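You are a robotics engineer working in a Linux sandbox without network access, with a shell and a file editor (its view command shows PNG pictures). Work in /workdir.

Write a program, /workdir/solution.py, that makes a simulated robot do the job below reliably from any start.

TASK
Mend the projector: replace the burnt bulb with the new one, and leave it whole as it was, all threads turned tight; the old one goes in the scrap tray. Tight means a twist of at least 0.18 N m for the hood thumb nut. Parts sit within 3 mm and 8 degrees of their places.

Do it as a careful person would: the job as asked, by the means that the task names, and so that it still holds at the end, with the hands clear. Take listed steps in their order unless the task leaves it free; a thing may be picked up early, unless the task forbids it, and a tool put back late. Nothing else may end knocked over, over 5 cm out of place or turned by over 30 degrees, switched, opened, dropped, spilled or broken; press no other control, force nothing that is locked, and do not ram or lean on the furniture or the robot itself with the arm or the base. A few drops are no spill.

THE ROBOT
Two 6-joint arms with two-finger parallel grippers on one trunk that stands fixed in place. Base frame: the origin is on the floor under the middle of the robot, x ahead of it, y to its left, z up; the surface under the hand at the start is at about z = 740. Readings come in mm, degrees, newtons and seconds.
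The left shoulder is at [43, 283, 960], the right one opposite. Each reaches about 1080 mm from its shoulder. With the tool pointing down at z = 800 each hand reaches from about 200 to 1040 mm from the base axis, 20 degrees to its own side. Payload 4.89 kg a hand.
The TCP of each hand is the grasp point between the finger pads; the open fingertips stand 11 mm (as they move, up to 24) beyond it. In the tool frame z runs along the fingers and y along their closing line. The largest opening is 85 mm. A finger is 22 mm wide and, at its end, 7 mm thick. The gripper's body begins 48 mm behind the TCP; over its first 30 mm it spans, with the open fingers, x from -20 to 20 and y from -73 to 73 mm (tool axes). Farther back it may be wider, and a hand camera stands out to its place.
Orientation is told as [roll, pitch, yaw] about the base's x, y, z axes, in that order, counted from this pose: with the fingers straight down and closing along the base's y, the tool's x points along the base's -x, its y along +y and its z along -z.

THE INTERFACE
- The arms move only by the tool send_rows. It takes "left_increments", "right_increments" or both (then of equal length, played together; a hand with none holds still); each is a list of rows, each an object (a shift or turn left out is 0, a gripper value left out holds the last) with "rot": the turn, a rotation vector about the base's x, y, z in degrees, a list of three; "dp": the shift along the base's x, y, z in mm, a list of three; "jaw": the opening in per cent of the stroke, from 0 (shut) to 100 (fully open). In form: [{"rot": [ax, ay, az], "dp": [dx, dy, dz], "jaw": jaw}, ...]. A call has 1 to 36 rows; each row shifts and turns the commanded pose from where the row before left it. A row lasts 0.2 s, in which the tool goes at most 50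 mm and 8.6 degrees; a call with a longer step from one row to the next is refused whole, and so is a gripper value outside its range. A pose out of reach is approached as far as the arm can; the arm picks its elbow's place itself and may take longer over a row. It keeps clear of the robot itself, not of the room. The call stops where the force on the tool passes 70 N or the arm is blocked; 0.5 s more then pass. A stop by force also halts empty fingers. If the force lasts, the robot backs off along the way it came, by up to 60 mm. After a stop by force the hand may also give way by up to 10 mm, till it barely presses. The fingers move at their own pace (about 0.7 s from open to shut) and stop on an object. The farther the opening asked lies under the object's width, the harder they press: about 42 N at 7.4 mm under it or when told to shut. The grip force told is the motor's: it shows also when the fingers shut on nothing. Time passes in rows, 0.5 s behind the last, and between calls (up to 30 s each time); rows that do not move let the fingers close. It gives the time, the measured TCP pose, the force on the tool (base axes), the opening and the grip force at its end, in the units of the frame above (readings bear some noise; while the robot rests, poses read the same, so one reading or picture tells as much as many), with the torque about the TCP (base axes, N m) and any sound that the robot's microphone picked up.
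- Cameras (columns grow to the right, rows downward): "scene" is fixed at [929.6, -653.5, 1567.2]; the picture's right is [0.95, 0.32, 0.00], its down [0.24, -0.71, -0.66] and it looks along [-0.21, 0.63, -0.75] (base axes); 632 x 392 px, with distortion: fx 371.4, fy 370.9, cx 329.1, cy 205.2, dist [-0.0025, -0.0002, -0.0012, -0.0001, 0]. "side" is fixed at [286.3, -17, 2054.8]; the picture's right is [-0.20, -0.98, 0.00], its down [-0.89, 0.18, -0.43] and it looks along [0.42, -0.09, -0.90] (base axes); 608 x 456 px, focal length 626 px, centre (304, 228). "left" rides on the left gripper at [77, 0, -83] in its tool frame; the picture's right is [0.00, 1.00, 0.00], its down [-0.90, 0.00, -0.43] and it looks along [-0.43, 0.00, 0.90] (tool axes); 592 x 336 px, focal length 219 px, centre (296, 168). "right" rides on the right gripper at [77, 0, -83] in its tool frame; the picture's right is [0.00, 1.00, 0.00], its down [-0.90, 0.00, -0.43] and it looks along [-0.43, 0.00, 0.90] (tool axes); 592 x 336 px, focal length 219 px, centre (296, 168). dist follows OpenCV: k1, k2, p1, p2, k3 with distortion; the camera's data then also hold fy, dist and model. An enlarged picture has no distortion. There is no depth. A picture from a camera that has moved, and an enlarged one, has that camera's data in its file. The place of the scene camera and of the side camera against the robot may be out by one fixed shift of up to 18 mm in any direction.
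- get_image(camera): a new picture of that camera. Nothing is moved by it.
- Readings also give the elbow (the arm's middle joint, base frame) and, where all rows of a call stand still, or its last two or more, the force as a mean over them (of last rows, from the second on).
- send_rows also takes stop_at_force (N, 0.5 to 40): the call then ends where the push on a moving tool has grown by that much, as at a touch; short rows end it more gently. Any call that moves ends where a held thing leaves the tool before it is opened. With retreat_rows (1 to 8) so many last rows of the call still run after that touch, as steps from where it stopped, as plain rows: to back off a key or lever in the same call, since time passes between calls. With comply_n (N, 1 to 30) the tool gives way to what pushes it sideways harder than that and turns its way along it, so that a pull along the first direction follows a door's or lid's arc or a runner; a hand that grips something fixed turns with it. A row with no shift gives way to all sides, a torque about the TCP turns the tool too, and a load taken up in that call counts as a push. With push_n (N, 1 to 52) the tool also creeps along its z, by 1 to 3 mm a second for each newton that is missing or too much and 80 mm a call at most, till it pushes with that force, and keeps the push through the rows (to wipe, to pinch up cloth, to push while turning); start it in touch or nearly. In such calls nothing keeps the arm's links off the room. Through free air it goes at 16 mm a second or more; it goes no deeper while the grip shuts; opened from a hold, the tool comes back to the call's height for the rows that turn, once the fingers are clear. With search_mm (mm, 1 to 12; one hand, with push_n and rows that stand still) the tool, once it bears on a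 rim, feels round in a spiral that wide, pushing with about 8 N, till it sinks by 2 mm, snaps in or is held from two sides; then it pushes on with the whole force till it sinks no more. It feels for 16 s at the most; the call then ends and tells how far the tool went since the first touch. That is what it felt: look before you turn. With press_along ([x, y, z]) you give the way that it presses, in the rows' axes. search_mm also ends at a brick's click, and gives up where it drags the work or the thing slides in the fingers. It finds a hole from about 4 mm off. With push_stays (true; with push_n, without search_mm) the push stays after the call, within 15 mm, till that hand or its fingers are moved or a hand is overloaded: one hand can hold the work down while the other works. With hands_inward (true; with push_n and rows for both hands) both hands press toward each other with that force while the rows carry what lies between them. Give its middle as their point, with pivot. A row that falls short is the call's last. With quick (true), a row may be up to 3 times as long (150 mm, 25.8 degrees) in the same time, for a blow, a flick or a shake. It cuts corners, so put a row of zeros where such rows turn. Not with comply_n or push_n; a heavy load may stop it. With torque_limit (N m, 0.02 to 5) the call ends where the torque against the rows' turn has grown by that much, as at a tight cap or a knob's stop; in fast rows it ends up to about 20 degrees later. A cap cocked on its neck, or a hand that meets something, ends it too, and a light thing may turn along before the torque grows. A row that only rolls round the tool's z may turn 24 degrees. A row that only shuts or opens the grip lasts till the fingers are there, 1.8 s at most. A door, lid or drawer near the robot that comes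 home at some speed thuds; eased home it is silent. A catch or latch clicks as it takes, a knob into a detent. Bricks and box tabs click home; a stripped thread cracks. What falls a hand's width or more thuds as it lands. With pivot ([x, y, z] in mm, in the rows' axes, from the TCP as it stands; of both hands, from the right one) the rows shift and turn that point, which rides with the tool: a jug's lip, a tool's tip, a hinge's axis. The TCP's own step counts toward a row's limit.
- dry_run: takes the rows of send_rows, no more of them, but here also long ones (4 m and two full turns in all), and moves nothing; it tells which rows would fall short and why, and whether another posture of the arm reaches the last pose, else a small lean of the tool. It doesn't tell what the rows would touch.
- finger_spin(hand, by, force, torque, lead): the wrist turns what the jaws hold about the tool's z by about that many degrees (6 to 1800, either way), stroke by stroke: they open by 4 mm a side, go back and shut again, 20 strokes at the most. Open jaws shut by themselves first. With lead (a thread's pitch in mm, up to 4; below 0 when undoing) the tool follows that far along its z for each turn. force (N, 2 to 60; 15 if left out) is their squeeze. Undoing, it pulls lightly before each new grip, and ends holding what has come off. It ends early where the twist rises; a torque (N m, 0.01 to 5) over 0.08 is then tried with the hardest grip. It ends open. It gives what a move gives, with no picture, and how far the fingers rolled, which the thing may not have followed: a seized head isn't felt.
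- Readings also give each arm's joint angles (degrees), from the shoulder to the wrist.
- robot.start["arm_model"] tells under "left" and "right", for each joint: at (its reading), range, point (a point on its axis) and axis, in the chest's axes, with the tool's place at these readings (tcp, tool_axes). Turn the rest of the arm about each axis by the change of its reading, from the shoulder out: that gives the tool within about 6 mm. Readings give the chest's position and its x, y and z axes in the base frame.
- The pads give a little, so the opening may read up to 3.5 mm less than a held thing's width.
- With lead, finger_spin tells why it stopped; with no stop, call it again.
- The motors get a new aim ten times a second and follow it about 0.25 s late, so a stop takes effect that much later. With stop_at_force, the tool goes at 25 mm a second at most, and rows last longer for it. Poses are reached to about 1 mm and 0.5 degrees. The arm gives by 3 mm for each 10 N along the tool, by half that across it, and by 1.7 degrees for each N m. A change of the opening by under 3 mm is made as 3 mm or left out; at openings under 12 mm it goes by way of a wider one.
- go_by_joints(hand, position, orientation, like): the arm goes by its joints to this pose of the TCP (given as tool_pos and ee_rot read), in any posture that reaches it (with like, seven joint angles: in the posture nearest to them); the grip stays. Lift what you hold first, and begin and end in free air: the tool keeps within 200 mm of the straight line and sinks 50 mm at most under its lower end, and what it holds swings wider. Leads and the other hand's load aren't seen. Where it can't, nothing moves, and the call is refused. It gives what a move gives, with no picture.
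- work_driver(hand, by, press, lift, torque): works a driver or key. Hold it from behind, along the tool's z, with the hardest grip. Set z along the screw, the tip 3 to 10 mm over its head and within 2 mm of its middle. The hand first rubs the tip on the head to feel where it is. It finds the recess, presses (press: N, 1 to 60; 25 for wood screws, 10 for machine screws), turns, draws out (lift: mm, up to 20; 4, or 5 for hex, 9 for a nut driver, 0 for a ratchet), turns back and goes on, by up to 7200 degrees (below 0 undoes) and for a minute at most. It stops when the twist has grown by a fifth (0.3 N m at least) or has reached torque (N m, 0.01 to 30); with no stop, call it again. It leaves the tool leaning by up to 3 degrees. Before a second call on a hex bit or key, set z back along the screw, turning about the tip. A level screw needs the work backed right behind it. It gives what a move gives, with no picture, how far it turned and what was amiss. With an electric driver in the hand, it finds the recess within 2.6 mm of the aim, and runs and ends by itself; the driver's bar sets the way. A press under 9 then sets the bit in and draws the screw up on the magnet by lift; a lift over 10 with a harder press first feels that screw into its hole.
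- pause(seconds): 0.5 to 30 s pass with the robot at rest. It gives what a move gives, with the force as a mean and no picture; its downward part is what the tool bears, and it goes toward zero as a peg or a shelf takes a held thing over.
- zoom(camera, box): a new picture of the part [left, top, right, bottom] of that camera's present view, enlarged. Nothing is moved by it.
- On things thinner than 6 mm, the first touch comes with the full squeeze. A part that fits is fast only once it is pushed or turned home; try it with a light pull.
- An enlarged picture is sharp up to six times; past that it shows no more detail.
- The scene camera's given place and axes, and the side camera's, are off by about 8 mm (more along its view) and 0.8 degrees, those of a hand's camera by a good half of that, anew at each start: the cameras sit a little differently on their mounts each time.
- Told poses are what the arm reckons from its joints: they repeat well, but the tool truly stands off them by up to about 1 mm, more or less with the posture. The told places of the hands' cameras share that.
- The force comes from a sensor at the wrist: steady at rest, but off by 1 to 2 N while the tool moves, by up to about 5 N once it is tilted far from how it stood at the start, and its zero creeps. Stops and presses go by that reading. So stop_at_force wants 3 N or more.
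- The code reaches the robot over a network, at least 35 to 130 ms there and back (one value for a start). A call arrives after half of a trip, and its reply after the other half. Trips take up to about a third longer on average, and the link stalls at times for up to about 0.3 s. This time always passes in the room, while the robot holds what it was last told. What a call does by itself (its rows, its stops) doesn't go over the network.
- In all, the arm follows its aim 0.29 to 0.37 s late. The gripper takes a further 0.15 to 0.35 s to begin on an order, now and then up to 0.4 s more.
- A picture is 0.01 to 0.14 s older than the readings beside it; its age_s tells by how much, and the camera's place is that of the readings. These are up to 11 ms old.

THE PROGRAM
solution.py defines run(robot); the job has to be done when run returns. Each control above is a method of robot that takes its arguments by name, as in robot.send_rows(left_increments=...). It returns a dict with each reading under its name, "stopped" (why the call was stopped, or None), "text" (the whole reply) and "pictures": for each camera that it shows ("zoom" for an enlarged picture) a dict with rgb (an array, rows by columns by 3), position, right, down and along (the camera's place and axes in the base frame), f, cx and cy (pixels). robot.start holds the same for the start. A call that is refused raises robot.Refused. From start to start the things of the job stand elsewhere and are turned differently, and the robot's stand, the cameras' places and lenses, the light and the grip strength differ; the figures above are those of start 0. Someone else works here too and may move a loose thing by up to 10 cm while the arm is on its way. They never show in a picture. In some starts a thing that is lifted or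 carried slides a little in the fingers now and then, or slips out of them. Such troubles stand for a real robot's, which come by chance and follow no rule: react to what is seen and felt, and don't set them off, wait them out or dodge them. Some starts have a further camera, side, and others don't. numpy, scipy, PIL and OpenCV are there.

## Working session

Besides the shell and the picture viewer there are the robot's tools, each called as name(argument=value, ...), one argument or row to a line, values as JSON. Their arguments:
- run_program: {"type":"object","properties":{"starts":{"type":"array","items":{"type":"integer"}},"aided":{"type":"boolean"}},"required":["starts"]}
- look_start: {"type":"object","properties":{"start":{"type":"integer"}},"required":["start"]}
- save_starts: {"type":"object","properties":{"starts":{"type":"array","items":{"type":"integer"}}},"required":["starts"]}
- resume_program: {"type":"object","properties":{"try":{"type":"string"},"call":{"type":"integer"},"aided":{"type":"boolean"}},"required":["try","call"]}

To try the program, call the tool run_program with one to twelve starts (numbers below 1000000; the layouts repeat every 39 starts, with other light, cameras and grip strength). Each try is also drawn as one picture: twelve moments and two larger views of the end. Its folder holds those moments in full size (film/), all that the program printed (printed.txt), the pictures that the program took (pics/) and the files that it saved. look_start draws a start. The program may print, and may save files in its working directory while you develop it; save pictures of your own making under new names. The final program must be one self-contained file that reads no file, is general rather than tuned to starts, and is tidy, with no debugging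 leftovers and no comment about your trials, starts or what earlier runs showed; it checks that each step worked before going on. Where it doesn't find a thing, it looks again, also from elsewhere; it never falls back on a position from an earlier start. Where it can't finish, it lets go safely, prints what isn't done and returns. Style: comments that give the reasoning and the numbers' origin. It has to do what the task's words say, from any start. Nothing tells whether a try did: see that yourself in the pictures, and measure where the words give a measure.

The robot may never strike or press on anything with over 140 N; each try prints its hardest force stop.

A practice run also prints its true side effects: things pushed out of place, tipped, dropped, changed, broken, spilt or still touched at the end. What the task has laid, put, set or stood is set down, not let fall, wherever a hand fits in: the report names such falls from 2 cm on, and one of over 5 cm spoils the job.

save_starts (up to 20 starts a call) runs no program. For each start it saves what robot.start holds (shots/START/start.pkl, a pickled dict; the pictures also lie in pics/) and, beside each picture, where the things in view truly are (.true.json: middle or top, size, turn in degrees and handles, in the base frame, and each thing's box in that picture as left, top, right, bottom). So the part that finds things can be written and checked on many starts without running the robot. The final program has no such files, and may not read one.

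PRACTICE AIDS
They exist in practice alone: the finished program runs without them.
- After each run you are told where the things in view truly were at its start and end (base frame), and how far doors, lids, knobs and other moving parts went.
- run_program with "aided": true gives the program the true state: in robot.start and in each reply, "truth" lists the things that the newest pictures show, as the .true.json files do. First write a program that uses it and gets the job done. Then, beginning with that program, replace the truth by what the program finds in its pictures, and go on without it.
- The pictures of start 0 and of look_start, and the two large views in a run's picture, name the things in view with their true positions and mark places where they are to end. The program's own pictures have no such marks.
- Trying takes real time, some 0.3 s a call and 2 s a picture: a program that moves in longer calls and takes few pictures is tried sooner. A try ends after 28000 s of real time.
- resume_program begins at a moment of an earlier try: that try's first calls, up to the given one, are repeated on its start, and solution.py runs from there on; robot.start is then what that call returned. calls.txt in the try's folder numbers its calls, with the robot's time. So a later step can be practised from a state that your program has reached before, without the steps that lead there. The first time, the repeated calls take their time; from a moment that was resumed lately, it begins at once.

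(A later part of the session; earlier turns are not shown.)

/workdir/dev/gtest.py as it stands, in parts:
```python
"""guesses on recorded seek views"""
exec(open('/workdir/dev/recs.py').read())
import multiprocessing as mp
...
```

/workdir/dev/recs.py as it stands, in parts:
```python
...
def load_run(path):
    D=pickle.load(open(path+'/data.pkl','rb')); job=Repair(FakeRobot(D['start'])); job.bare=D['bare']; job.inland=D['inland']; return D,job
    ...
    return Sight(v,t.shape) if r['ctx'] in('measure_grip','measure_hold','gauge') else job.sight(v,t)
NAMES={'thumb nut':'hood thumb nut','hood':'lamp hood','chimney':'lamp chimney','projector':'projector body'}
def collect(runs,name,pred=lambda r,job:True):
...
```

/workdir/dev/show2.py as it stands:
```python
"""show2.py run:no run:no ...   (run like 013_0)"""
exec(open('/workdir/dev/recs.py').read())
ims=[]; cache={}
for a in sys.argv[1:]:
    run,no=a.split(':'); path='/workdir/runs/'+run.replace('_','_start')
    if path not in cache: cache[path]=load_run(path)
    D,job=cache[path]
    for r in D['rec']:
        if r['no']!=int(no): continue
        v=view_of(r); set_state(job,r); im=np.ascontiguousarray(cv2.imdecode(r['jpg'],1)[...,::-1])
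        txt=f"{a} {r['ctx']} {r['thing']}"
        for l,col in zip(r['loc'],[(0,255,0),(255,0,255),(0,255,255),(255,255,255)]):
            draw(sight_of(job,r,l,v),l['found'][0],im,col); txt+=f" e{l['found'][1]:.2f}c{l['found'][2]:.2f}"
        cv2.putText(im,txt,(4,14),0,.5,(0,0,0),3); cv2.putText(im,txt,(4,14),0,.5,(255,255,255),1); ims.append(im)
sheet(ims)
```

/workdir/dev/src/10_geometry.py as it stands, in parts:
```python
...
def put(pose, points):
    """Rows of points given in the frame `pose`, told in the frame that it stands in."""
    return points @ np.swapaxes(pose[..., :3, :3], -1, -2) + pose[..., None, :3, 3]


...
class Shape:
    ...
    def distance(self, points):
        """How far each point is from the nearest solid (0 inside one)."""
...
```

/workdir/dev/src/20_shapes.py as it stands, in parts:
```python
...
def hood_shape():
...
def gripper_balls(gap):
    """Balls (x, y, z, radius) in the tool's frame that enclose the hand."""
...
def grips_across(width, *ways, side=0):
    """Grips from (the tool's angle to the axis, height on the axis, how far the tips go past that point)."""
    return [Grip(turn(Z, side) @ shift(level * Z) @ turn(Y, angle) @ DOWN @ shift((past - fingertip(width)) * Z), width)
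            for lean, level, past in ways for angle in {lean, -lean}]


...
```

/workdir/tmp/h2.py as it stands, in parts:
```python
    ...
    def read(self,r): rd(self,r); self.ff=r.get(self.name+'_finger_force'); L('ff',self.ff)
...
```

```bash
cd /workdir && export OMP_NUM_THREADS=1; python3 - <<'EOF'
exec(open('/workdir/dev/recs.py').read())
h=hood_shape(); del h.solids[1]
for way in ((45,108,7),(60,109,7),(60,110,8),(70,111,8),(75,111,6)):
    for side,w in ((0,36),(90,33)):
        out=[]
        for g in grips_across(w,way,side=side):
            b=gripper_balls(w+10); out.append(round(float((h.distance(put(g.tool,b[:,:3]))-b[:,3]).min()),1))
        print(way,side,out,end=' | ')
    print()
for s in (78,82):
    D,j=load_run(f'runs/017_start{s}')
    print([t for r in D['rec'] for t in r['truth'] if t['name']=='lamp hood' and t.get('tilt',0)>30][0])
    print([r['no'] for r in D['rec'] if r['ctx']=='seek' and r['no']>160][:5])
EOF
dev/lg 017_start79 1087 1215 | grep -v "plan .* None" | grep "inspect th\|seek\|##\|take" | cut -c1-130; dev/lg 017_start87 1240 1316 | cut -c1-130 | head -20
```

```text
(45, 108, 7) 0 [3.2, 3.2] | (45, 108, 7) 90 [3.2, 3.2] | 
(60, 109, 7) 0 [3.7, 3.7] | (60, 109, 7) 90 [3.7, 3.7] | 
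(60, 110, 8) 0 [4.2, 4.2] | (60, 110, 8) 90 [4.2, 4.2] | 
(70, 111, 8) 0 [5.4, 5.4] | (70, 111, 8) 90 [5.4, 5.4] | 
(75, 111, 6) 0 [6.0, 6.0] | (75, 111, 6) 90 [6.0, 6.0] | 
{'name': 'lamp hood', 'centre': [803.0, 62.0, 870.0], 'size': [156.0, 94.0, 115.0], 'yaw': -90.0, 'tilt': 35, 'foot_top_z': [772.0, 969.0]}
[182, 185, 189, 194, 201]
{'name': 'lamp hood', 'centre': [853.0, 212.0, 870.0], 'size': [156.0, 94.0, 115.0], 'yaw': -89.0, 'tilt': 36, 'foot_top_z': [772.0, 969.0]}
[166, 187, 190, 196, 201]
## 1087 A thumb nut is turned to 0.30 N m.
 1091 < inspect thumb nut True [856.1 147.2 867.3] tilt0 b-0 err [0.1 -0.8 0.3] truetilt 0
 1097 < inspect thumb nut True [856.3 147.5 867.3] tilt0 b0 err [0.3 -0.5 0.3] truetilt 0
 1097 > take left thumb nut grip0w26
 1106 < inspect thumb nut False [831.7 379.3 740.3] tilt0 b12 err [-24.3 231.3 -126.7] truetilt 0
## 1106 Setback: the thumb nut is not where it was.
 1106 > seek thumb nut
 1156 < inspect thumb nut True [617.9 162.9 753.3] tilt90 b-175 err [-0.1 -0.8 0.3] truetilt 90 cpu1.2
 1156 > take right thumb nut grip45w26
 1181 < inspect thumb nut True [617.3 163.4 753.3] tilt90 b-174 err [-0.7 -0.6 0.3] truetilt 90
 1187 < inspect thumb nut True [617.2 163.5 753.3] tilt90 b-173 err [-0.8 -0.6 0.3] truetilt 90
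 1208 < inspect thumb nut False [610. 160. 740.3] tilt0 b35 err [4. 3. 0.3] truetilt 0
## 1208 Setback: the thumb nut is not where it was.
 1208 > seek thumb nut
 1254 locate 556 [20. 20. 0. 0. 0. 13.6] -> [-1.2 -1.5 0. 0. 0. 0.] e0.90 c1.00
 1254 < inspect scrap tray True [876. -251.7 739.] tilt0 b-84 err [-1. 0.3 -2.] truetilt 0
 1254 locate 557 [30. 30. 0. 0. 0. 20.] -> [11.3 -0.4 0. 0. 0. -1.] e0.44 c0.69
 1254 locate 557 [30. 30. 8. 0. 12. 20.] -> [-2.8 0.6 -9.1 0. 4.8 -0.3] e0.75 c0.77
 1254 < inspect burnt bulb False [912.3 -247.3 755.5] tilt90 b-174 err [1.5 0. -1.5] truetilt 90 cpu6.5
## 1254 Setback: the burnt bulb is not where it was.
 1254 > seek burnt bulb
 1264 locate 563 [8. 8. 0. 0. 0. 13.6] -> [0.2 -0.2 0. 0. 0. -0.3] e0.70 c0.63
 1264 < inspect burnt bulb False [910.3 -248. 755.5] tilt90 b-174 err [-0.5 -0.5 -1.5] truetilt 90
 1264 locate 564 [8. 8. 0. 0. 0. 13.6] -> [-9.4 -0.3 0. 0. 0. -0.3] e0.73 c0.65
 1264 < inspect burnt bulb False [900.8 -249. 755.5] tilt90 b-174 err [-10. -1.5 -1.5] truetilt 90
 1264 < spot burnt bulb None None true [([877.0, -251.0, 757.0], 90)] cpu8.2
 1277 locate 568 [8. 8. 0. 0. 0. 13.6] -> [0.2 0.5 0. 0. 0. 0.4] e0.76 c0.79
 1277 < inspect burnt bulb True [911.2 -248.8 755.5] tilt90 b-174 err [0.4 -1.5 -1.5] truetilt 90
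 1277 < spot burnt bulb None [911.2 -248.8 755.5] tilt90 b-174 err [0.4 -1.5 -1.5] truetilt 90 cpu5.2
 1277 > scrap burnt bulb
 1277 > gauge
 1277 > vantage left [880.1 152.5 886.] 70 []
 1294 locate 573 [15. 15. 0. 0. 0. 3.8] -> [-0.1 -0.5 0. 0. 0. 0.2] e0.91 c1.00
 1294 < inspect projector True [880. 152.1 739.] tilt0 b0 err [0.1 0.1 -1.] truetilt 0 cpu1.1
```

```bash
cd /workdir && dev/lg 017_start79 1186 1209 a | cut -c1-140; n=$(dev/lg 017_start79 1208 1208 | grep locate | head -1 | awk '{print $3}'); python3 dev/show2.py 017_79:$n 017_87:557 017_87:563 017_78:182 017_78:185 017_82:187
```

```text
 1187 . 575 r 13 {'stop_at_force': 5} [591. 160.3 765.9] [-0.1 45. -173.7] F [0.1 -1. -4.4] Tz 0.14 g 35.6 
 1187 locate 576 [4. 4. 0. 0. 0. 15.1] -> [0.1 0. 0. 0. 0. 0.4] e0.89 c1.00
 1187 < inspect thumb nut True [617.2 163.5 753.3] tilt90 b-173 err [-0.8 -0.6 0.3] truetilt 90
 1190 . 577 r 3 [591. 160.3 766.] [-0.1 45. -173.7] F [0.2 -0.8 -4.3] Tz 0.1 g 25.2 
 1192 . 578 r 6 {'stop_at_force': 15} [590.5 160.2 786.4] [-0.1 44.9 -173.7] F [0.2 -1.1 -5.7] Tz 0.14 g 25.2 
 1192 locate 579 [6. 1.4 9. 0. 0. 0.] -> [2.3 0.1 -2.9 0. 0. 0.] e0.96 c1.00
 1192 < measure_hold thumb nut None [616.2 163.2 777.3] tilt90 b-173 err [-1.7 0.2 4.3] truetilt 90
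 1192 > set_down right [610. 160. 740.3] tilt0 b35
 1198 . 580 r 23 [602.9 153.9 786.1] [0.8 -45.1 34.1] F [-0.4 -0.3 -4.5] Tz 0.02 g 25.2 
 1198 locate 581 [6. 1.4 9. 0. 0. 0.] -> [-4.8 0.2 8.9 0. 0. 0.] e0.76 c0.69
 1198 < measure_hold thumb nut None [618.2 164.8 757.3] tilt0 b35 err [4.2 2.8 -1.7] truetilt 0
 1199 . 582 r 3 [595.5 148.2 789.1] [0.8 -45.1 34.1] F [-0.2 -0.1 -4.] Tz 0.02 g 25.2 
 1201 . 583 r 5 {'stop_at_force': 4.5} [594.7 148.9 776.4] [0.8 -45.1 34.1] F [0. -0.3 -4.7] Tz 0.06 g 25.2 
 1204 . 584 r 13 {'stop_at_force': 3.5} [595.3 149. 767.5] [0.7 -45.1 34.1] F [0.6 0.1 -3.5] Tz 0.04 g 25.2 row 12 (right hand): FORCE
 1206 . 585 r 3 [595.3 149. 767.5] [0.7 -45.1 34.1] F [-0.1 -0.1 -3.8] Tz 0.0 g 35.2 
 1208 . 586 r 7 [564.7 128.3 802.8] [0.7 -45.1 34.1] F [0.1 -0.3 -3.8] Tz 0.06 g 35.2 
 1208 locate 587 [15. 15. 0. 0. 0. 0.] -> [-4. -3.4 0. 0. 0. 0.] e0.94 c0.34
 1208 < inspect thumb nut False [610. 160. 740.3] tilt0 b35 err [4. 3. 0.3] truetilt 0
## 1208 Setback: the thumb nut is not where it was.
 1208 > seek thumb nut
```

View /workdir/tmp/show.png

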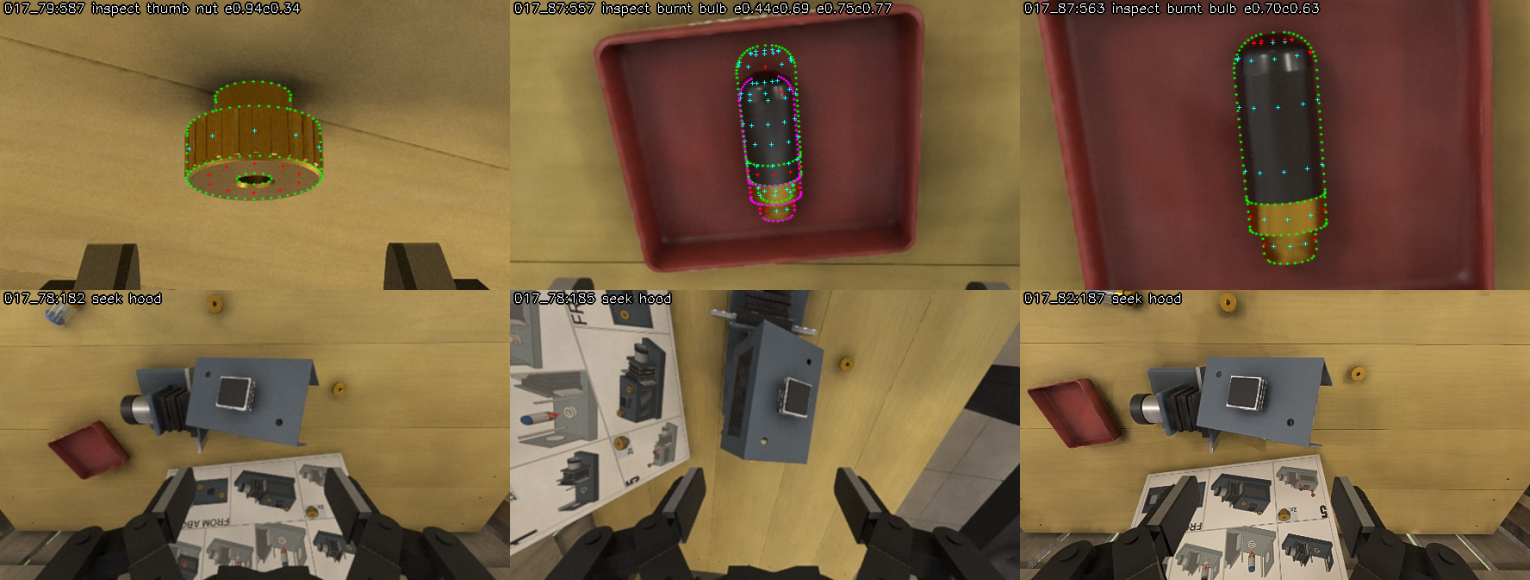

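```bash
cd /workdir/dev; ls; wc -l src/*; cat src/00_head.py src/10_geometry.py src/20_shapes.py
```

```text
base0.py
build.sh
drop.py
drop2.py
ed.py
gtest.py
hist.py
itest.py
lg
lib.py
mont.py
recs.py
regress.py
show.py
show2.py
sim.py
src
vis0.py
wrap.py
   10 src/00_head.py
  209 src/10_geometry.py
  253 src/20_shapes.py
  210 src/30_vision.py
  164 src/40_arm.py
  387 src/50_bench.py
  181 src/60_hands.py
  287 src/70_job.py
 1701 total
"""Mends the slide projector: the burnt bulb is replaced and laid in the scrap tray.

The order is the leaflet's.  Both thumb nuts, the hood and the glass chimney come off
and are stood on the table; the burnt bulb is pulled out and scrapped; the new one is
stood up, taken from above and pressed in till it snaps; then chimney, hood and nuts
go back, and the nuts are turned tight.

Everything is found with the two hand cameras, which are first calibrated on their own
fingers.  A part is looked at before it is gripped, in the fingers, and after it is let go.
"""
import collections
import copy

import cv2
import numpy as np
from scipy.spatial.transform import Rotation

# ------------------------------------------------------------------------------
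# Geometry.  Poses are 4 x 4 matrices (or stacks of them), in mm and degrees.
# ------------------------------------------------------------------------------

X, Y, Z = np.eye(3)
inv, norm = np.linalg.inv, np.linalg.norm


def shift(offset):
    offset = np.asarray(offset, float)
    pose = np.tile(np.eye(4), offset.shape[:-1] + (1, 1))
    pose[..., :3, 3] = offset
    return pose


def turn(axis, degrees=1.0):
    vector = np.asarray(degrees, float)[..., None] * axis
    pose = shift(0 * vector)
    matrix = Rotation.from_rotvec(vector.reshape(-1, 3), degrees=True).as_matrix()
    pose[..., :3, :3] = matrix.reshape(vector.shape + (3,))
    return pose


def put(pose, points):
    """Rows of points given in the frame `pose`, told in the frame that it stands in."""
    return points @ np.swapaxes(pose[..., :3, :3], -1, -2) + pose[..., None, :3, 3]


def place(pose):
    return pose[..., :3, 3]


def axis_of(pose):
    return pose[..., :3, 2]


def about(point, rotation):
    return shift(point) @ rotation @ shift(-np.asarray(point))


def rotation_between(start, end):
    return Rotation.from_matrix(end[:3, :3] @ start[:3, :3].T).as_rotvec(degrees=True)


def bearing(vector):
    return np.degrees(np.arctan2(vector[..., 1], vector[..., 0]))


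def wrap(degrees):
    return (degrees + 180) % 360 - 180


def angle_between(a, b):
    return np.degrees(np.arctan2(norm(np.cross(a, b), axis=-1), (a * b).sum(-1)))


def tilt_of(pose):
    return angle_between(axis_of(pose), Z)


def unit(vector):
    return vector / (norm(vector, axis=-1, keepdims=True) + 1e-12)


def swing(a, b):
    """The shortest turn that brings direction a to direction b."""
    return turn(unit(np.cross(a, b)), angle_between(a, b))


def circle(count):
    """So many level directions, evenly spread."""
    angles = np.arange(count) * 2 * np.pi / count
    return np.outer(np.cos(angles), X) + np.outer(np.sin(angles), Y)


def around(reach, step):
    """Values `step` apart that cover -reach to reach, with 0 among them."""
    count = np.ceil(reach / step)
    return step * np.arange(-count, count + 1)


def grid(*axes):
    return np.stack(np.meshgrid(*axes, indexing="ij"), -1).reshape(-1, len(axes)).astype(float)


class Shape:
    """Model of a rigid thing, for seeing it and for keeping clear of it.

    It has solids (boxes and upright cylinders), points on its sharp edges,
    points on the profile of its round walls, and spots of known colour.
    """

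    def __init__(self, step, slack=0.4):
        self.step = step  # spacing of the first grid of a search for it, mm
        self.slack = slack  # how far its true edges may lie from these, mm
        self.solids = []
        self.edges = np.zeros((0, 6))  # point, tangent
        self.walls = np.zeros((0, 2))  # radius, z
        self.domes = []
        self.spots = np.zeros((0, 4))  # point, index of the colour

    def solid(self, low, high, rounded=False):
        low, high = np.array(low, float), np.array(high, float)
        self.solids.append(((low + high) / 2, abs(high - low) / 2, rounded))

    def line(self, *corners):
        for a, b in zip(np.array(corners[:-1], float), np.array(corners[1:], float)):
            count = max(3, round(norm(b - a) / (0.6 * self.step)))
            share = (np.arange(count)[:, None] + 0.5) / count
            tangents = np.tile((b - a) / norm(b - a), (count, 1))
            self.edges = np.vstack([self.edges, np.c_[a + share * (b - a), tangents]])

    def rectangle(self, x0, x1, y0, y1, z):
        self.line((x0, y0, z), (x1, y0, z), (x1, y1, z), (x0, y1, z), (x0, y0, z))

    def ring(self, radius, z, at=(0, 0)):
        outward = circle(max(12, round(2 * np.pi * radius / (0.6 * self.step))))
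        self.edges = np.vstack([self.edges, np.c_[np.r_[at, z] + radius * outward, np.cross(Z, outward)]])

    def cylinder(self, radius, low, high, colour=None):
        self.solid((-radius, -radius, low), (radius, radius, high), rounded=True)
        heights = np.arange(low + 1, high - 0.5, 0.6 * self.step)
        self.walls = np.vstack([self.walls, grid([radius], heights)])
        if colour:
            self.paint_ring(colour, radius, (low + high) / 2)

    def dome(self, radius, low, high):
        """A top that is rounded off with the radius high - low."""
        size = high - low
        self.domes.append((radius, low, size))
        inner = radius - 0.3 * size
        self.solid((-inner, -inner, low), (inner, inner, high - 0.3 * size), rounded=True)

    def paint(self, colour, points):
        index = np.full(len(points), list(COLOURS).index(colour))
        self.spots = np.vstack([self.spots, np.c_[points, index]])

    def paint_ring(self, colour, radius, z):
        self.paint(colour, z * Z + radius * circle(10))

    def outline(self, eye):
        """Points and tangents of the edges and contours, and which of them show from eye."""
        edges = np.broadcast_to(self.edges, eye.shape[:-2] + self.edges.shape)
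        pieces = [(edges[..., :3], edges[..., 3:], np.ones(edges.shape[:-1], bool))]
        # A contour lies where the surface's normal is square to the line of sight.
        radius, z = np.tile(self.walls, (2, 1)).T
        cos = radius / (norm(eye[..., :2], axis=-1) + 1e-6)
        angle = np.radians(bearing(eye)) + np.repeat([1, -1], len(self.walls)) * np.arccos(cos.clip(max=1))
        points = np.stack([radius * np.cos(angle), radius * np.sin(angle), z + 0 * cos], -1)
        pieces.append((points, 0 * points + Z, cos < 1))
        for radius, low, size in self.domes:
            sight = eye - low * Z
            sin = (radius / norm(sight, axis=-1, keepdims=True)).clip(max=1)
            normals = put(swing(Z, sight[..., 0, :]), np.sqrt(1 - sin ** 2) * circle(48) + sin * Z)
            points = low * Z + size * normals + (radius - size) * unit(normals * (X + Y))
            pieces.append((points, unit(np.cross(normals, sight)), normals[..., 2] > 0))
        points, tangents, real = [np.concatenate(column, eye.ndim - 2) for column in zip(*pieces)]
        return points, tangents, real & ~self.hides(points, eye)

    def hides(self, points, eye, grown=-0.1):
        """Which points have a solid between them and the eye; shrunk, so that its own skin shows."""
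        sight = eye - points + 1e-9
        hidden = np.zeros(sight.shape[:-1], bool)
        for middle, half, rounded in self.solids:
            start, half = points - middle, half + grown
            a, b = (-half - start) / sight, (half - start) / sight
            near, far = np.minimum(a, b), np.maximum(a, b)
            enter = np.maximum(np.maximum(near[..., 0], near[..., 1]), near[..., 2].clip(min=0))
            leave = np.minimum(np.minimum(far[..., 0], far[..., 1]), far[..., 2].clip(max=1))
            hit = enter < leave
            if rounded:
                start, way = start[..., :2], sight[..., :2]
                nearest = np.clip(-(start * way).sum(-1) / (way * way).sum(-1), enter, leave)
                hit &= norm(start + nearest[..., None] * way, axis=-1) < half[0]
            hidden |= hit
        return hidden

    def distance(self, points):
        """How far each point is from the nearest solid (0 inside one)."""
        least = np.full(points.shape[:-1], np.inf)
        for middle, half, rounded in self.solids:
            out = abs(points - middle)
            if rounded:
                out[..., 0], out[..., 1] = norm(out[..., :2], axis=-1), 0
            least = np.minimum(least, norm((out - half).clip(min=0), axis=-1))
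        return least

    def spacing(self):
        """Steps of a search: three shifts, and three turns that move its ends about as far."""
        return np.repeat([self.step, np.degrees(2 * self.step / np.ptp(self.edges[:, :3], axis=0).max())], 3)

    def skin(self, step):
        """Points all over the solids, at most about `step` apart."""
        points = []
        for middle, half, rounded in self.solids:
            cube = grid(*[np.linspace(-1, 1, 2 * int(np.ceil(h / step)) + 1) for h in half])
            cube = cube[abs(cube).max(1) == 1]
            if rounded:
                cube[:, :2] /= norm(cube[:, :2], axis=1, keepdims=True).clip(min=1)
            points.append(middle + half * cube)
        return np.vstack(points)


# ------------------------------------------------------------------------------
# What the things look like.  Sizes were measured on the parts in close pictures.
# Each thing's z is its axis, counted from its foot.
# ------------------------------------------------------------------------------

def ramp(value, none, full):
    return np.clip((value - none) / (full - none), 0, 1)


# Each camera's colours are scaled so that the table comes out as WOOD.  How well a pixel then
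# suits a colour is judged from its brightness, log(red / blue) and log(red / green).
WOOD = np.array([146.0, 123.0, 72.0])
COLOURS = {
    "wood": lambda light, warm, red: ramp(abs(warm - 0.75), 0.2, 0.12) * ramp(abs(red - 0.17), 0.12, 0.07),
    "brass": lambda light, warm, red: ramp(warm, 0.84, 1.0) * ramp(red, 0.6, 0.45),
    "red": lambda light, warm, red: ramp(red, 0.4, 0.6) * ramp(warm - red, 0.7, 0.45),
    "blue": lambda light, warm, red: ramp(warm, 0.05, -0.35),
    "slate": lambda light, warm, red: ramp(warm, 0.3, 0.05) * ramp(light, 150, 125),
    "black": lambda light, warm, red: ramp(light, 95, 65) * ramp(warm, 0.7, 0.45),
    "soot": lambda light, warm, red: ramp(light, 95, 70) * ramp(warm, 1.1, 0.7),  # it mirrors the table
    "white": lambda light, warm, red: ramp(light, 70, 100) * ramp(abs(warm), 0.55, 0.4),
    "grey": lambda light, warm, red: ramp(abs(warm), 0.66, 0.56),  # glass on wood, too
    "glass": lambda light, warm, red: ramp(red - 0.29 * warm, -0.04, -0.07),  # greener than wood or slate
}


def colour_maps(rgb):
    r, g, b = np.moveaxis(np.log(rgb), -1, 0)
    return np.array([suits(rgb.mean(2), r - b, r - g) for suits in COLOURS.values()])


# The projector's own frame: on the table under the socket, the lens towards -y.
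DECK, HOOD_FOOT, HOOD_PLATE, STUD_TIP = 32, 33, 127, 139
STUDS = np.array([(-24, -54), (24, 54)])
TRAY_FLOOR, LEAFLET_LEAN = 4, 28.5


def projector_shape():
    shape = Shape(10, slack=0.8)
    shape.solid((-60, -207.5, 10), (60, 83, 27.3))  # the base, up to its rounded edge
    shape.solid((-55, -202, 0), (55, 78, DECK))
    shape.solid((-17.5, -17.5, DECK), (17.5, 17.5, 41.2), rounded=True)  # socket
    shape.solid((-33, -149, DECK), (33, -76, 111.5))  # lens board and bellows
    shape.solid((-22, -202, 56), (22, -149, 100))  # lens
    shape.solid((-70, -88, 55), (70, -82.5, 103))  # slide carrier
    shape.line((-33, -149, 45), (-33, -149, 111.5), (33, -149, 111.5), (33, -149, 45))
    for z in (10, 27.3):
        shape.rectangle(-60, 60, -207.5, 83, z)
    for side, (x, y) in zip((-1, 1), STUDS):
        wall = 75.5 * side  # an end wall of the lamp house
        shape.solid((-41, wall - 3 * side, DECK), (41, wall, 123.5))
        shape.line((-41, wall, DECK), (-41, wall, 123.5), (41, wall, 123.5), (41, wall, DECK))
        shape.solid((x - 3, y - 3, DECK), (x + 3, y + 3, STUD_TIP), rounded=True)
        shape.rectangle(40 * side, 70 * side, -88, -82.5, 103)
    shape.paint("slate", grid([-53, 53], np.linspace(-195, 70, 8), [DECK]))
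    shape.paint("black", grid([-16, 0, 16], [-125, -110, -95], [112]))
    shape.paint("grey", grid([0], [-195, -165], [100]))
    return shape


def stud_shape():
    """The bright threaded end of a stud; z counts from the hood's plate, as a tight nut's does."""
    shape = Shape(1.2)
    shape.cylinder(3.0, 1, 10.5, "white")
    shape.ring(2.0, 12.2)
    shape.paint_ring("white", 1.2, 12.2)
    return shape


def nut_shape():
    shape = Shape(3)
    shape.cylinder(12.95, 7.3, 17, "brass")
    shape.cylinder(7.3, 0, 7.3)
    for radius, z in ((12.95, 17), (12.95, 7.3), (3.3, 17), (7.5, 0), (3.3, 0)):
        shape.ring(radius, z)
    for radius, z in ((9, 17), (10.5, 7.3), (5.2, 0)):
        shape.paint_ring("brass", radius, z)
    return shape


def hood_shape():
    shape = Shape(8)
    shape.solid((-47, -78, 91), (47, 78, 93.7))
    shape.solid((-18, -18, 93.7), (18, 18, 112.5))  # the vent, which serves as the handle
    shape.rectangle(-47, 47, -78.2, 78.2, 93.7)
    for side, stud in zip((-1, 1), STUDS):
        shape.rectangle(-17.9, 17.9, -17.9, 17.9, 112.5)  # the vent tells which way up it is, so it counts twice
        shape.solid((44 * side, -78, 0), (47 * side, 78, 93.7))
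        shape.line((47 * side, 78.2, 93.7), (47 * side, 78.2, 0), (47 * side, -78.2, 0), (47 * side, -78.2, 93.7))
        shape.ring(3.9, 93.7, stud)
        shape.paint("slate", grid([36 * side], [-68, -34, 0, 34, 68], [93.7]))
        shape.paint("grey", grid([47 * side], [-66, 0, 66], [12, 82]))
    shape.paint("black", grid([-9, 9], [-9, 9], [112.5]))
    return shape


def closed_projector_shape():
    shape, hood = projector_shape(), hood_shape()
    shape.solids += [(middle + HOOD_FOOT * Z, half, rounded) for middle, half, rounded in hood.solids]
    shape.edges = np.vstack([shape.edges, hood.edges + HOOD_FOOT * np.eye(6)[2]])
    shape.spots = np.vstack([shape.spots, hood.spots + HOOD_FOOT * np.eye(4)[2]])
    return shape


def chimney_shape():
    shape = Shape(5)
    shape.cylinder(21.6, 0, 75.3, "grey")
    shape.cylinder(21.75, 75.3, 79, "black")
    for radius, z in ((21.6, 0), (21.75, 75.3), (21.75, 79)):
        shape.ring(radius, z)
    for colour, radius, z in (("glass", 21.6, 15), ("glass", 21.6, 58), ("black", 16, 79)):
        shape.paint_ring(colour, radius, z)
    return shape


def bulb_shape(glass, cap):
    shape = Shape(4)
    shape.cylinder(8.5, 1.5, 10.6, "brass")
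    shape.cylinder(12.3, 10.6, 20.2, "brass")
    shape.cylinder(12.5, 20.2, 39, glass)
    shape.cylinder(12.5, 39, 58.2, glass)
    shape.dome(12.5, 58.2, 68.3)
    for radius, z in ((7.4, 0.3), (12.3, 10.6), (12.5, 20.2)):
        shape.ring(radius, z)
    if cap != glass:
        shape.ring(12.5, 58.2)
    shape.paint_ring(cap, 11.5, 62)
    shape.paint_ring(cap, 6, 66)
    return shape


def tray_shape():
    shape = Shape(8, slack=1.3)  # its edges are rounded
    for side in (-1, 1):
        shape.solid((61 * side, -53, 0), (64 * side, 53, 26))
        shape.solid((-64, 50 * side, 0), (64, 53 * side, 26))
    shape.solid((-64, -53, 0), (64, 53, TRAY_FLOOR))
    for z in (2, 26):
        shape.rectangle(-64, 64, -53, 53, z)
    shape.paint("red", grid([-54, -18, 18, 54], [-44, 0, 44], [22]))
    return shape


def leaflet_shape():
    """An A3 sheet that leans back on a stand, whose foot reaches 12 mm ahead of it."""
    shape, table = Shape(16, slack=4), turn(Y, -LEAFLET_LEAN)
    shape.solid((0, -210, 0), (0.2, 210, 298))
    shape.line((0, 210, 0), (0, 210, 298), (0, -210, 298), (0, -210, 0))
    shape.line(*put(table, grid([-12], [-210, 210], [0])))
    shape.paint("white", grid([0], [-198, 198], np.linspace(15, 280, 6)))
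    shape.paint("grey", grid([0], np.linspace(-150, 150, 4), [15, 140, 280]))
    shape.paint("wood", put(table, grid([-45, 0, 45], [-235, 235], [0])))
    shape.paint("wood", put(table, grid([-35], np.linspace(-190, 190, 6), [0])))
    return shape


def fingertip(gap):
    """How far the fingertips stand beyond the TCP: the pads swing on links 57 mm long."""
    return np.sqrt(57.15 ** 2 - (gap / 2 - 5.5) ** 2) - 32.85


def finger_shape(gap):
    """The edges of both fingers, in the tool's frame."""
    shape, tip = Shape(2), fingertip(gap)
    for side in (-1, 1):
        def at(x, outward, back):
            return x, side * (gap / 2 + outward), tip - back

        shape.line(at(11, 1.6, 9), at(11, 1.6, 36.4))
        shape.line(at(11, 6.62, 9), at(11, 6.62, 36.4))
        shape.line(at(-11, 0.07, 9), at(-11, 0.07, 30))
        for _ in range(2):  # the short cross edges alone tell the distance, so they count twice
            shape.line(at(11, 2, 37.43), at(11, 6.6, 37.43))
            shape.line(at(9.5, 1, 1.19), at(9.5, 6, 1.19))
        shape.paint("grey", [at(x, out, back) for x, out in ((11, 1), (11, 5.5), (-4, 0)) for back in (5, 20, 35)])
    return shape


def gripper_blocks(gap):
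    """Corners of convex blocks that cover what the hand's own camera sees of the gripper."""
    y, tip = gap / 2, fingertip(gap)
    pad = grid([-11, 11], [y, y + 7], [tip - 38, tip])
    back = grid([-8, 8], [y + 7, y + 14], [tip - 45, tip - 5])
    inner = np.vstack([grid([-17, 17], [y + 1, y + 12], [tip - 42]), grid([-19, 19], [y / 2 + 6, y / 2 + 19], [-45])])
    outer = np.vstack([grid([-13, 13], [y + 12, y + 28], [tip - 46]), grid([-15, 15], [y / 2 + 15, y / 2 + 55], [-45])])
    palm = grid([-20, 20], [0, 20], [-47])
    return [block * [1, side, 1] for block in (pad, back, inner, outer, palm) for side in (-1, 1)]


def gripper_balls(gap):
    """Balls (x, y, z, radius) in the tool's frame that enclose the hand."""
    y, tip = gap / 2, fingertip(max(gap - 10, 0))  # the tips move outward as the fingers shut
    side = np.vstack([grid([-7, 0, 7], [y + 3.5], tip - np.array([4, 14, 24, 34]), [4]),
                      grid([-4, 4], [y + 9], tip - np.array([11, 22, 33]), [5]),
                      grid([-5, 5], [y + 11, y + 21], [tip - 51], [13]),
                      grid([-4, 4], [y / 2 + 14, y / 2 + 37], [-48], [16]),
                      grid([0], [10, y / 4 + 46], [-69], [21])])
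    body = [(0, 0, -108, 42), (0, 0, -150, 46), (0, 0, -195, 48), (0, 0, -242, 60)]
    camera = [(83, 0, -100, 30), (55, 0, -120, 18)]
    block = grid([-42], [-6, 6], [-95, -111], [18])  # opposite the camera
    return np.vstack([side, side * [1, -1, 1, 1], body, camera, block])


DOWN = np.diag([-1.0, 1.0, -1.0, 1.0])  # the tool with its fingers straight down
Grip = collections.namedtuple("Grip", "tool width")  # the tool's pose in the thing's frame; the size between the pads


def grips_across(width, *ways, side=0):
    """Grips from (the tool's angle to the axis, height on the axis, how far the tips go past that point)."""
    return [Grip(turn(Z, side) @ shift(level * Z) @ turn(Y, angle) @ DOWN @ shift((past - fingertip(width)) * Z), width)
            for lean, level, past in ways for angle in {lean, -lean}]


def grips_along(length, past):
    """Grips on the two ends, for a thing that has rolled up against something."""
    return [Grip(shift(length / 2 * Z) @ turn(X, angle) @ shift((past - fingertip(length)) * Z), length)
            for angle in (90, -90)]


def grips_on_walls():
    """Grips on the lower corners of the hood's walls, 3 mm thick, for when it has tumbled onto its vent."""
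    return [Grip(turn(Z, end) @ shift((78, wall, 0)) @ turn(Y, 135) @ DOWN @ turn(Z, roll) @ shift(12 * Z), 3)
            for end, wall, roll in grid((90, -90), (45.5, -45.5), (0, 180))]


class Thing:
    """A thing on the table: its model, the ways in which it can lie, and where it is believed to be.

    tilts, end_tilts: the turns about its y and about its x, from upright, at which it can lie on a flat top.
    rounded: whether it is the same all round its axis.
    seat, lift: its pose on the projector, and how far it must rise to be clear of that.
    """

    def __init__(self, name, shape, height, tilts=(0,), end_tilts=(), rounded=True, grips=(), seat=None, lift=0):
        self.name, self.shape, self.round, self.grips, self.lift = name, shape, rounded, grips, lift
        self.seat = None if seat is None else shift(seat)
        self.middle = shift(height / 2 * Z)
        self.skin = shape.skin(2 * shape.step)
        self.radius = norm(self.skin - place(self.middle), axis=1).max()
        self.small = self.radius < 60  # a small thing can come to rest on another
        self.spins = turn(Z, np.arange(0, 360, 15 if rounded else 360))
        tipped = turn(np.vstack([np.outer(tilts, Y), np.outer(end_tilts, X)])) @ inv(self.middle)
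        lowest = put(tipped, np.vstack([self.skin, 0 * Z, height * Z]))[..., 2].min(1)
        self.rests = shift(-np.outer(lowest, Z)) @ tipped
        self.pose = None
        self.last_seen = None  # its pose when it was lost
        self.mistakes = []  # poses at which it was believed to be and was not
        self.stopovers = []  # places where it was laid down only to be gripped anew

    def centre(self):
        return place(self.pose @ self.middle)
```

```bash
cd /workdir/dev; cat src/30_vision.py
```

```text
# ------------------------------------------------------------------------------
# Seeing.  A shape is first sought on a grid of poses, by its colours and edges,
# and then fitted to the picture's edges to a fraction of a pixel.
# ------------------------------------------------------------------------------

WAYS, LEVELS = 8, 5  # directions of edges told apart; halvings of the picture
FAINT = 0.008  # least step of sqrt(brightness) per pixel that is an edge: twice the wood's grain


class View:
    """A picture of a hand camera, with the poses of that hand and of the camera."""

    def __init__(self, picture, hand, mount, gap, white):
        self.hand, self.gap, self.camera = hand, gap, hand @ mount
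        self.focal = picture["f"]
        self.centre = np.array([picture["cx"], picture["cy"]]) - 0.5  # told from the pixel's corner
        self.rgb = cv2.GaussianBlur(picture["rgb"].astype("f4"), (0, 0), 1.0) + 2
        self.tones = np.sqrt(self.rgb / 255)  # edges between dark faces count, too
        self.colours = colour_maps(self.rgb / white)
        self.edge_maps = None
        covered = np.zeros(self.rgb.shape[:2], np.uint8)
        for corners in gripper_blocks(gap):
            self.fill(covered, put(hand, corners), 1)
        self.covered = cv2.dilate(covered, np.ones((7, 7))) > 0

    def project(self, points):
        local = (points - place(self.camera)) @ self.camera[:3, :3]
        depth = local[..., 2].clip(min=1)
        return self.centre + self.focal * local[..., :2] / depth[..., None], depth

    def fill(self, mask, corners, value):
        pixels = self.project(corners)[0].clip(-9000, 9000)
        cv2.fillConvexPoly(mask, cv2.convexHull(pixels.astype(np.int32)), value)

    def pixels(self, points):
        """Row and column of each point, and whether it shows past the gripper."""
        u, v = np.moveaxis(np.rint(self.project(points)[0]).astype(int), -1, 0)
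        row, column = v.clip(2, self.rgb.shape[0] - 3), u.clip(2, self.rgb.shape[1] - 3)
        between_pads = abs((points - place(self.hand)) @ self.hand[:3, 1]) < self.gap / 2 - 0.5
        return row, column, (row == v) & (column == u) & (between_pads | ~self.covered[row, column])

    def normals(self, points, tangents):
        at, depth = self.project(points)
        along = self.project(points + 0.1 * tangents)[0] - at
        return at, along[..., ::-1] * [-1, 1] / (norm(along, axis=-1, keepdims=True) + 1e-9), depth

    def edges(self):
        """For each level, direction and pixel: how surely such an edge runs within 1.5 x 2^level pixels."""
        if self.edge_maps is None:
            self.edge_maps = np.zeros((LEVELS, WAYS) + self.covered.shape, np.uint8)
            for level in range(LEVELS):
                small = cv2.resize(self.tones, None, fx=0.5 ** level, fy=0.5 ** level, interpolation=cv2.INTER_AREA)
                gx, gy = cv2.Sobel(small, -1, 1, 0) / 8, cv2.Sobel(small, -1, 0, 1) / 8
                xx, xy, yy = (gx * gx).sum(2), (gx * gy).sum(2), (gy * gy).sum(2) + 1e-12
                for way in range(WAYS):
                    c, s = float(np.cos(way * np.pi / WAYS)), float(np.sin(way * np.pi / WAYS))
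                    share = (c * c * xx + 2 * c * s * xy + s * s * yy) / (xx + yy)
                    sure = 255 * np.square(np.square(share)) * (xx + yy) / (xx + yy + 2 * FAINT ** 2)
                    sure = cv2.dilate(sure.astype(np.uint8), np.ones((3, 3)))
                    self.edge_maps[level, way] = cv2.resize(sure, self.covered.shape[::-1])
        return self.edge_maps

    def snap(self, at, normals, reach):
        """Distance in pixels along each normal to the best edge nearby; nan where there is none."""
        steps = around(reach + 2, 1.0)
        profile = 0
        for aside in (-1.5, 0, 1.5):
            where = (at + aside * normals[:, ::-1] * [1, -1])[:, None] + steps[:, None] * normals[:, None]
            profile += cv2.remap(self.tones, where.astype("f4"), None, cv2.INTER_LINEAR,
                                 borderMode=cv2.BORDER_REPLICATE) / 3
        slope = norm(profile[:, 2:] - profile[:, :-2], axis=2) / 2
        before, here, after, steps = slope[:, :-2], slope[:, 1:-1], slope[:, 2:], steps[2:-2]
        peaks = (here > before) & (here >= after) & (here > FAINT)
        best = (peaks * np.sqrt(here) * np.exp(-(steps / reach) ** 2)).argmax(1)
        tops = steps + 0.5 * (before - after) / np.minimum(before - 2 * here + after, -1e-9)
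        return np.where(peaks.any(1), tops[np.arange(len(at)), best], np.nan)


class Sight:
    """One shape in one view; `others` are the (shape, pose) of things that may hide it."""

    def __init__(self, view, shape, others=()):
        self.view, self.shape, self.others = view, shape, others
        self.eye = place(view.camera)[None]

    def showing(self, points):
        row, column, shown = self.view.pixels(points)
        for shape, pose in self.others:
            shown &= ~shape.hides(put(inv(pose), points), put(inv(pose), self.eye), grown=-0.9)
        return row, column, shown

    def outline(self, poses):
        points, tangents, facing = self.shape.outline(put(inv(poses), self.eye))
        return put(poses, points), put(poses, tangents) - place(poses)[..., None, :], facing

    @staticmethod
    def mean(values, shown, facing):
        """Mean over what shows; it is marked down where that is under half of the thing."""
        shown = shown & facing
        return (values * shown).sum(-1) / np.maximum(shown.sum(-1), 0.5 * facing.sum(-1) + 1e-9)

    def quick_score(self, poses):
        """The colours alone, with no heed to what is hidden: a cheap first sieve."""
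        row, column, _ = self.view.pixels(put(poses, self.shape.spots[:, :3]))
        return self.view.colours[self.shape.spots[:, 3].astype(int), row, column].mean(-1)

    def colour_score(self, poses):
        spots, colour = self.shape.spots[:, :3], self.shape.spots[:, 3].astype(int)
        row, column, shown = self.showing(put(poses, spots))
        facing = ~self.shape.hides(spots, put(inv(poses), self.eye))
        return self.mean(self.view.colours[colour, row, column], shown, facing)

    def edge_score(self, poses, step):
        points, tangents, facing = self.outline(poses)
        row, column, shown = self.showing(points)
        _, normals, depth = self.view.normals(points, tangents)
        way = np.rint(bearing(normals) * WAYS / 180).astype(int) % WAYS
        level = np.rint(np.log2(step * self.view.focal / depth / 2.5)).clip(0, LEVELS - 1).astype(int)
        return self.mean(self.view.edges()[level, way, row, column] / 255, shown, facing)

    def matches(self, pose, reach):
        """Outline points that show (own frame), the edges found for them, their normals, the share found."""
        points, tangents, facing = self.outline(pose)
        shown = facing & self.showing(points)[2]
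        at, normals, depth = self.view.normals(points, tangents)
        scale = self.view.focal / np.median(depth)
        off = self.view.snap(at, normals, np.clip(reach * scale, 2, 40))
        good = shown & np.isfinite(off)
        share = self.mean(abs(off) < max(1.0, self.shape.slack * scale), shown, facing)
        return put(inv(pose), points[good]), (at + off[:, None] * normals)[good], normals[good], share


def search(sights, poses_of, values, spacing, keep):
    """(score, pose) of the best few distinct poses_of(values), each refined between the rows of values."""
    def scores(rate):
        return np.concatenate([np.mean([rate(sight, poses_of(part)) for sight in sights], 0)
                               for part in np.array_split(values, len(values) // 500 + 1)])

    def both(sight, poses):
        return sight.edge_score(poses, step) + 0.7 * sight.colour_score(poses)

    step, apart = sights[0].shape.step, 2.1 * spacing + 1e-6
    if len(values) > 1000:
        values = values[np.argsort(-scores(Sight.quick_score))[:1000]]
    for count in (4 * keep, 2 * keep, keep, keep):
        ranked, best = np.c_[values, scores(both)], []
        while len(ranked) and len(best) < count:
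            best.append(ranked[ranked[:, -1].argmax()])
            ranked = ranked[(abs(ranked - best[-1])[:, :-1] > apart).any(1)]
        best, step, spacing = np.array(best), step / 2, spacing / 2
        values = np.vstack(best[:, None, :-1] + grid(*[around(s, s) if s else [0] for s in spacing]))
    return list(zip(best[:, -1], poses_of(best[:, :-1])))


Found = collections.namedtuple("Found", "pose edges colours")  # with the shares of both that agree


def fit(sights, pose, pivot, leeway):
    """Fits a pose to the edges.  It may shift along and turn about the axes of pivot by about leeway."""
    start, stiffness, change = inv(pivot) @ pose, (np.array(leeway) + 1e-4) ** -2, np.zeros(6)

    def moved(by):
        return pivot @ shift(by[..., :3]) @ turn(by[..., 3:]) @ start

    for reach in sights[0].shape.step * np.array([0.25, 0.12, 0.05, 0.03]):
        matches = [sight.matches(moved(change), reach) for sight in sights]
        for _ in range(3):
            trials = moved(change + 1e-3 * np.vstack([np.zeros(6), np.eye(6)]))
            misses = np.hstack([((sight.view.project(put(trials, own))[0] - found) * normals).sum(-1)
                                for sight, (own, found, normals, _) in zip(sights, matches)])
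            slopes = (misses[1:] - misses[0]) / 1e-3
            weighted = slopes / (1 + (misses[0] / 0.7) ** 2)  # an edge a pixel off is likely another one
            change -= np.linalg.solve(weighted @ slopes.T + np.diag(stiffness),
                                      weighted @ misses[0] + change * stiffness)
    pose = moved(change)
    return Found(pose, np.mean([sight.matches(pose, sight.shape.slack)[3] for sight in sights]),
                 np.mean([sight.colour_score(pose) for sight in sights]))


def locate(sights, pose, pivot, reach):
    """The best fit within reach of a pose: three shifts along and three turns about the axes of pivot."""
    def moved(from_pose, by):
        return from_pose @ inv(start) @ shift(by[..., :3]) @ turn(by[..., 3:]) @ start

    def best(guesses, *known):
        return max([*known, *(fit(sights, guess, guess @ inv(start), reach) for guess in guesses)],
                   key=lambda found: found.edges + 0.5 * found.colours)

    start, steps = inv(pivot) @ pose, sights[0].shape.spacing()
    spacing = steps * (np.array(reach) > steps / 2)
    values = grid(*[around(r, s) if s else [0] for r, s in zip(reach, spacing)])
    found = best(guess for _, guess in search(sights, lambda by: moved(pose, by), values, spacing, 3))
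    # A fit can settle on neighbouring edges; small jolts shake it loose.
    for jolt in np.random.default_rng(0).normal(0, 0.4, (24, 6)) * np.minimum(reach, steps):
        if found.edges < 0.92:
            found = best([moved(found.pose, jolt)], found)
    return found


def true_mount(views, told):
    """The camera's pose on the hand, from views (in the tool's frame) of its own fingers; None if unsure."""
    for view in views:
        view.covered[:] = False
    sights = [Sight(view, finger_shape(view.gap)) for view in views]
    # A mount is out by some 5 mm, and by more along the view, which is nearly the tool's z.
    guesses = search(sights, shift, grid(around(13, 1.5), around(9, 1.5), around(21, 1.5)), np.full(3, 1.5), 8)
    found = max((fit(sights, pose, told, (5, 5, 8, 0.4, 0.4, 0.4)) for _, pose in guesses), key=lambda f: f.edges)
    return inv(found.pose) @ told if found.edges > 0.85 else None
```

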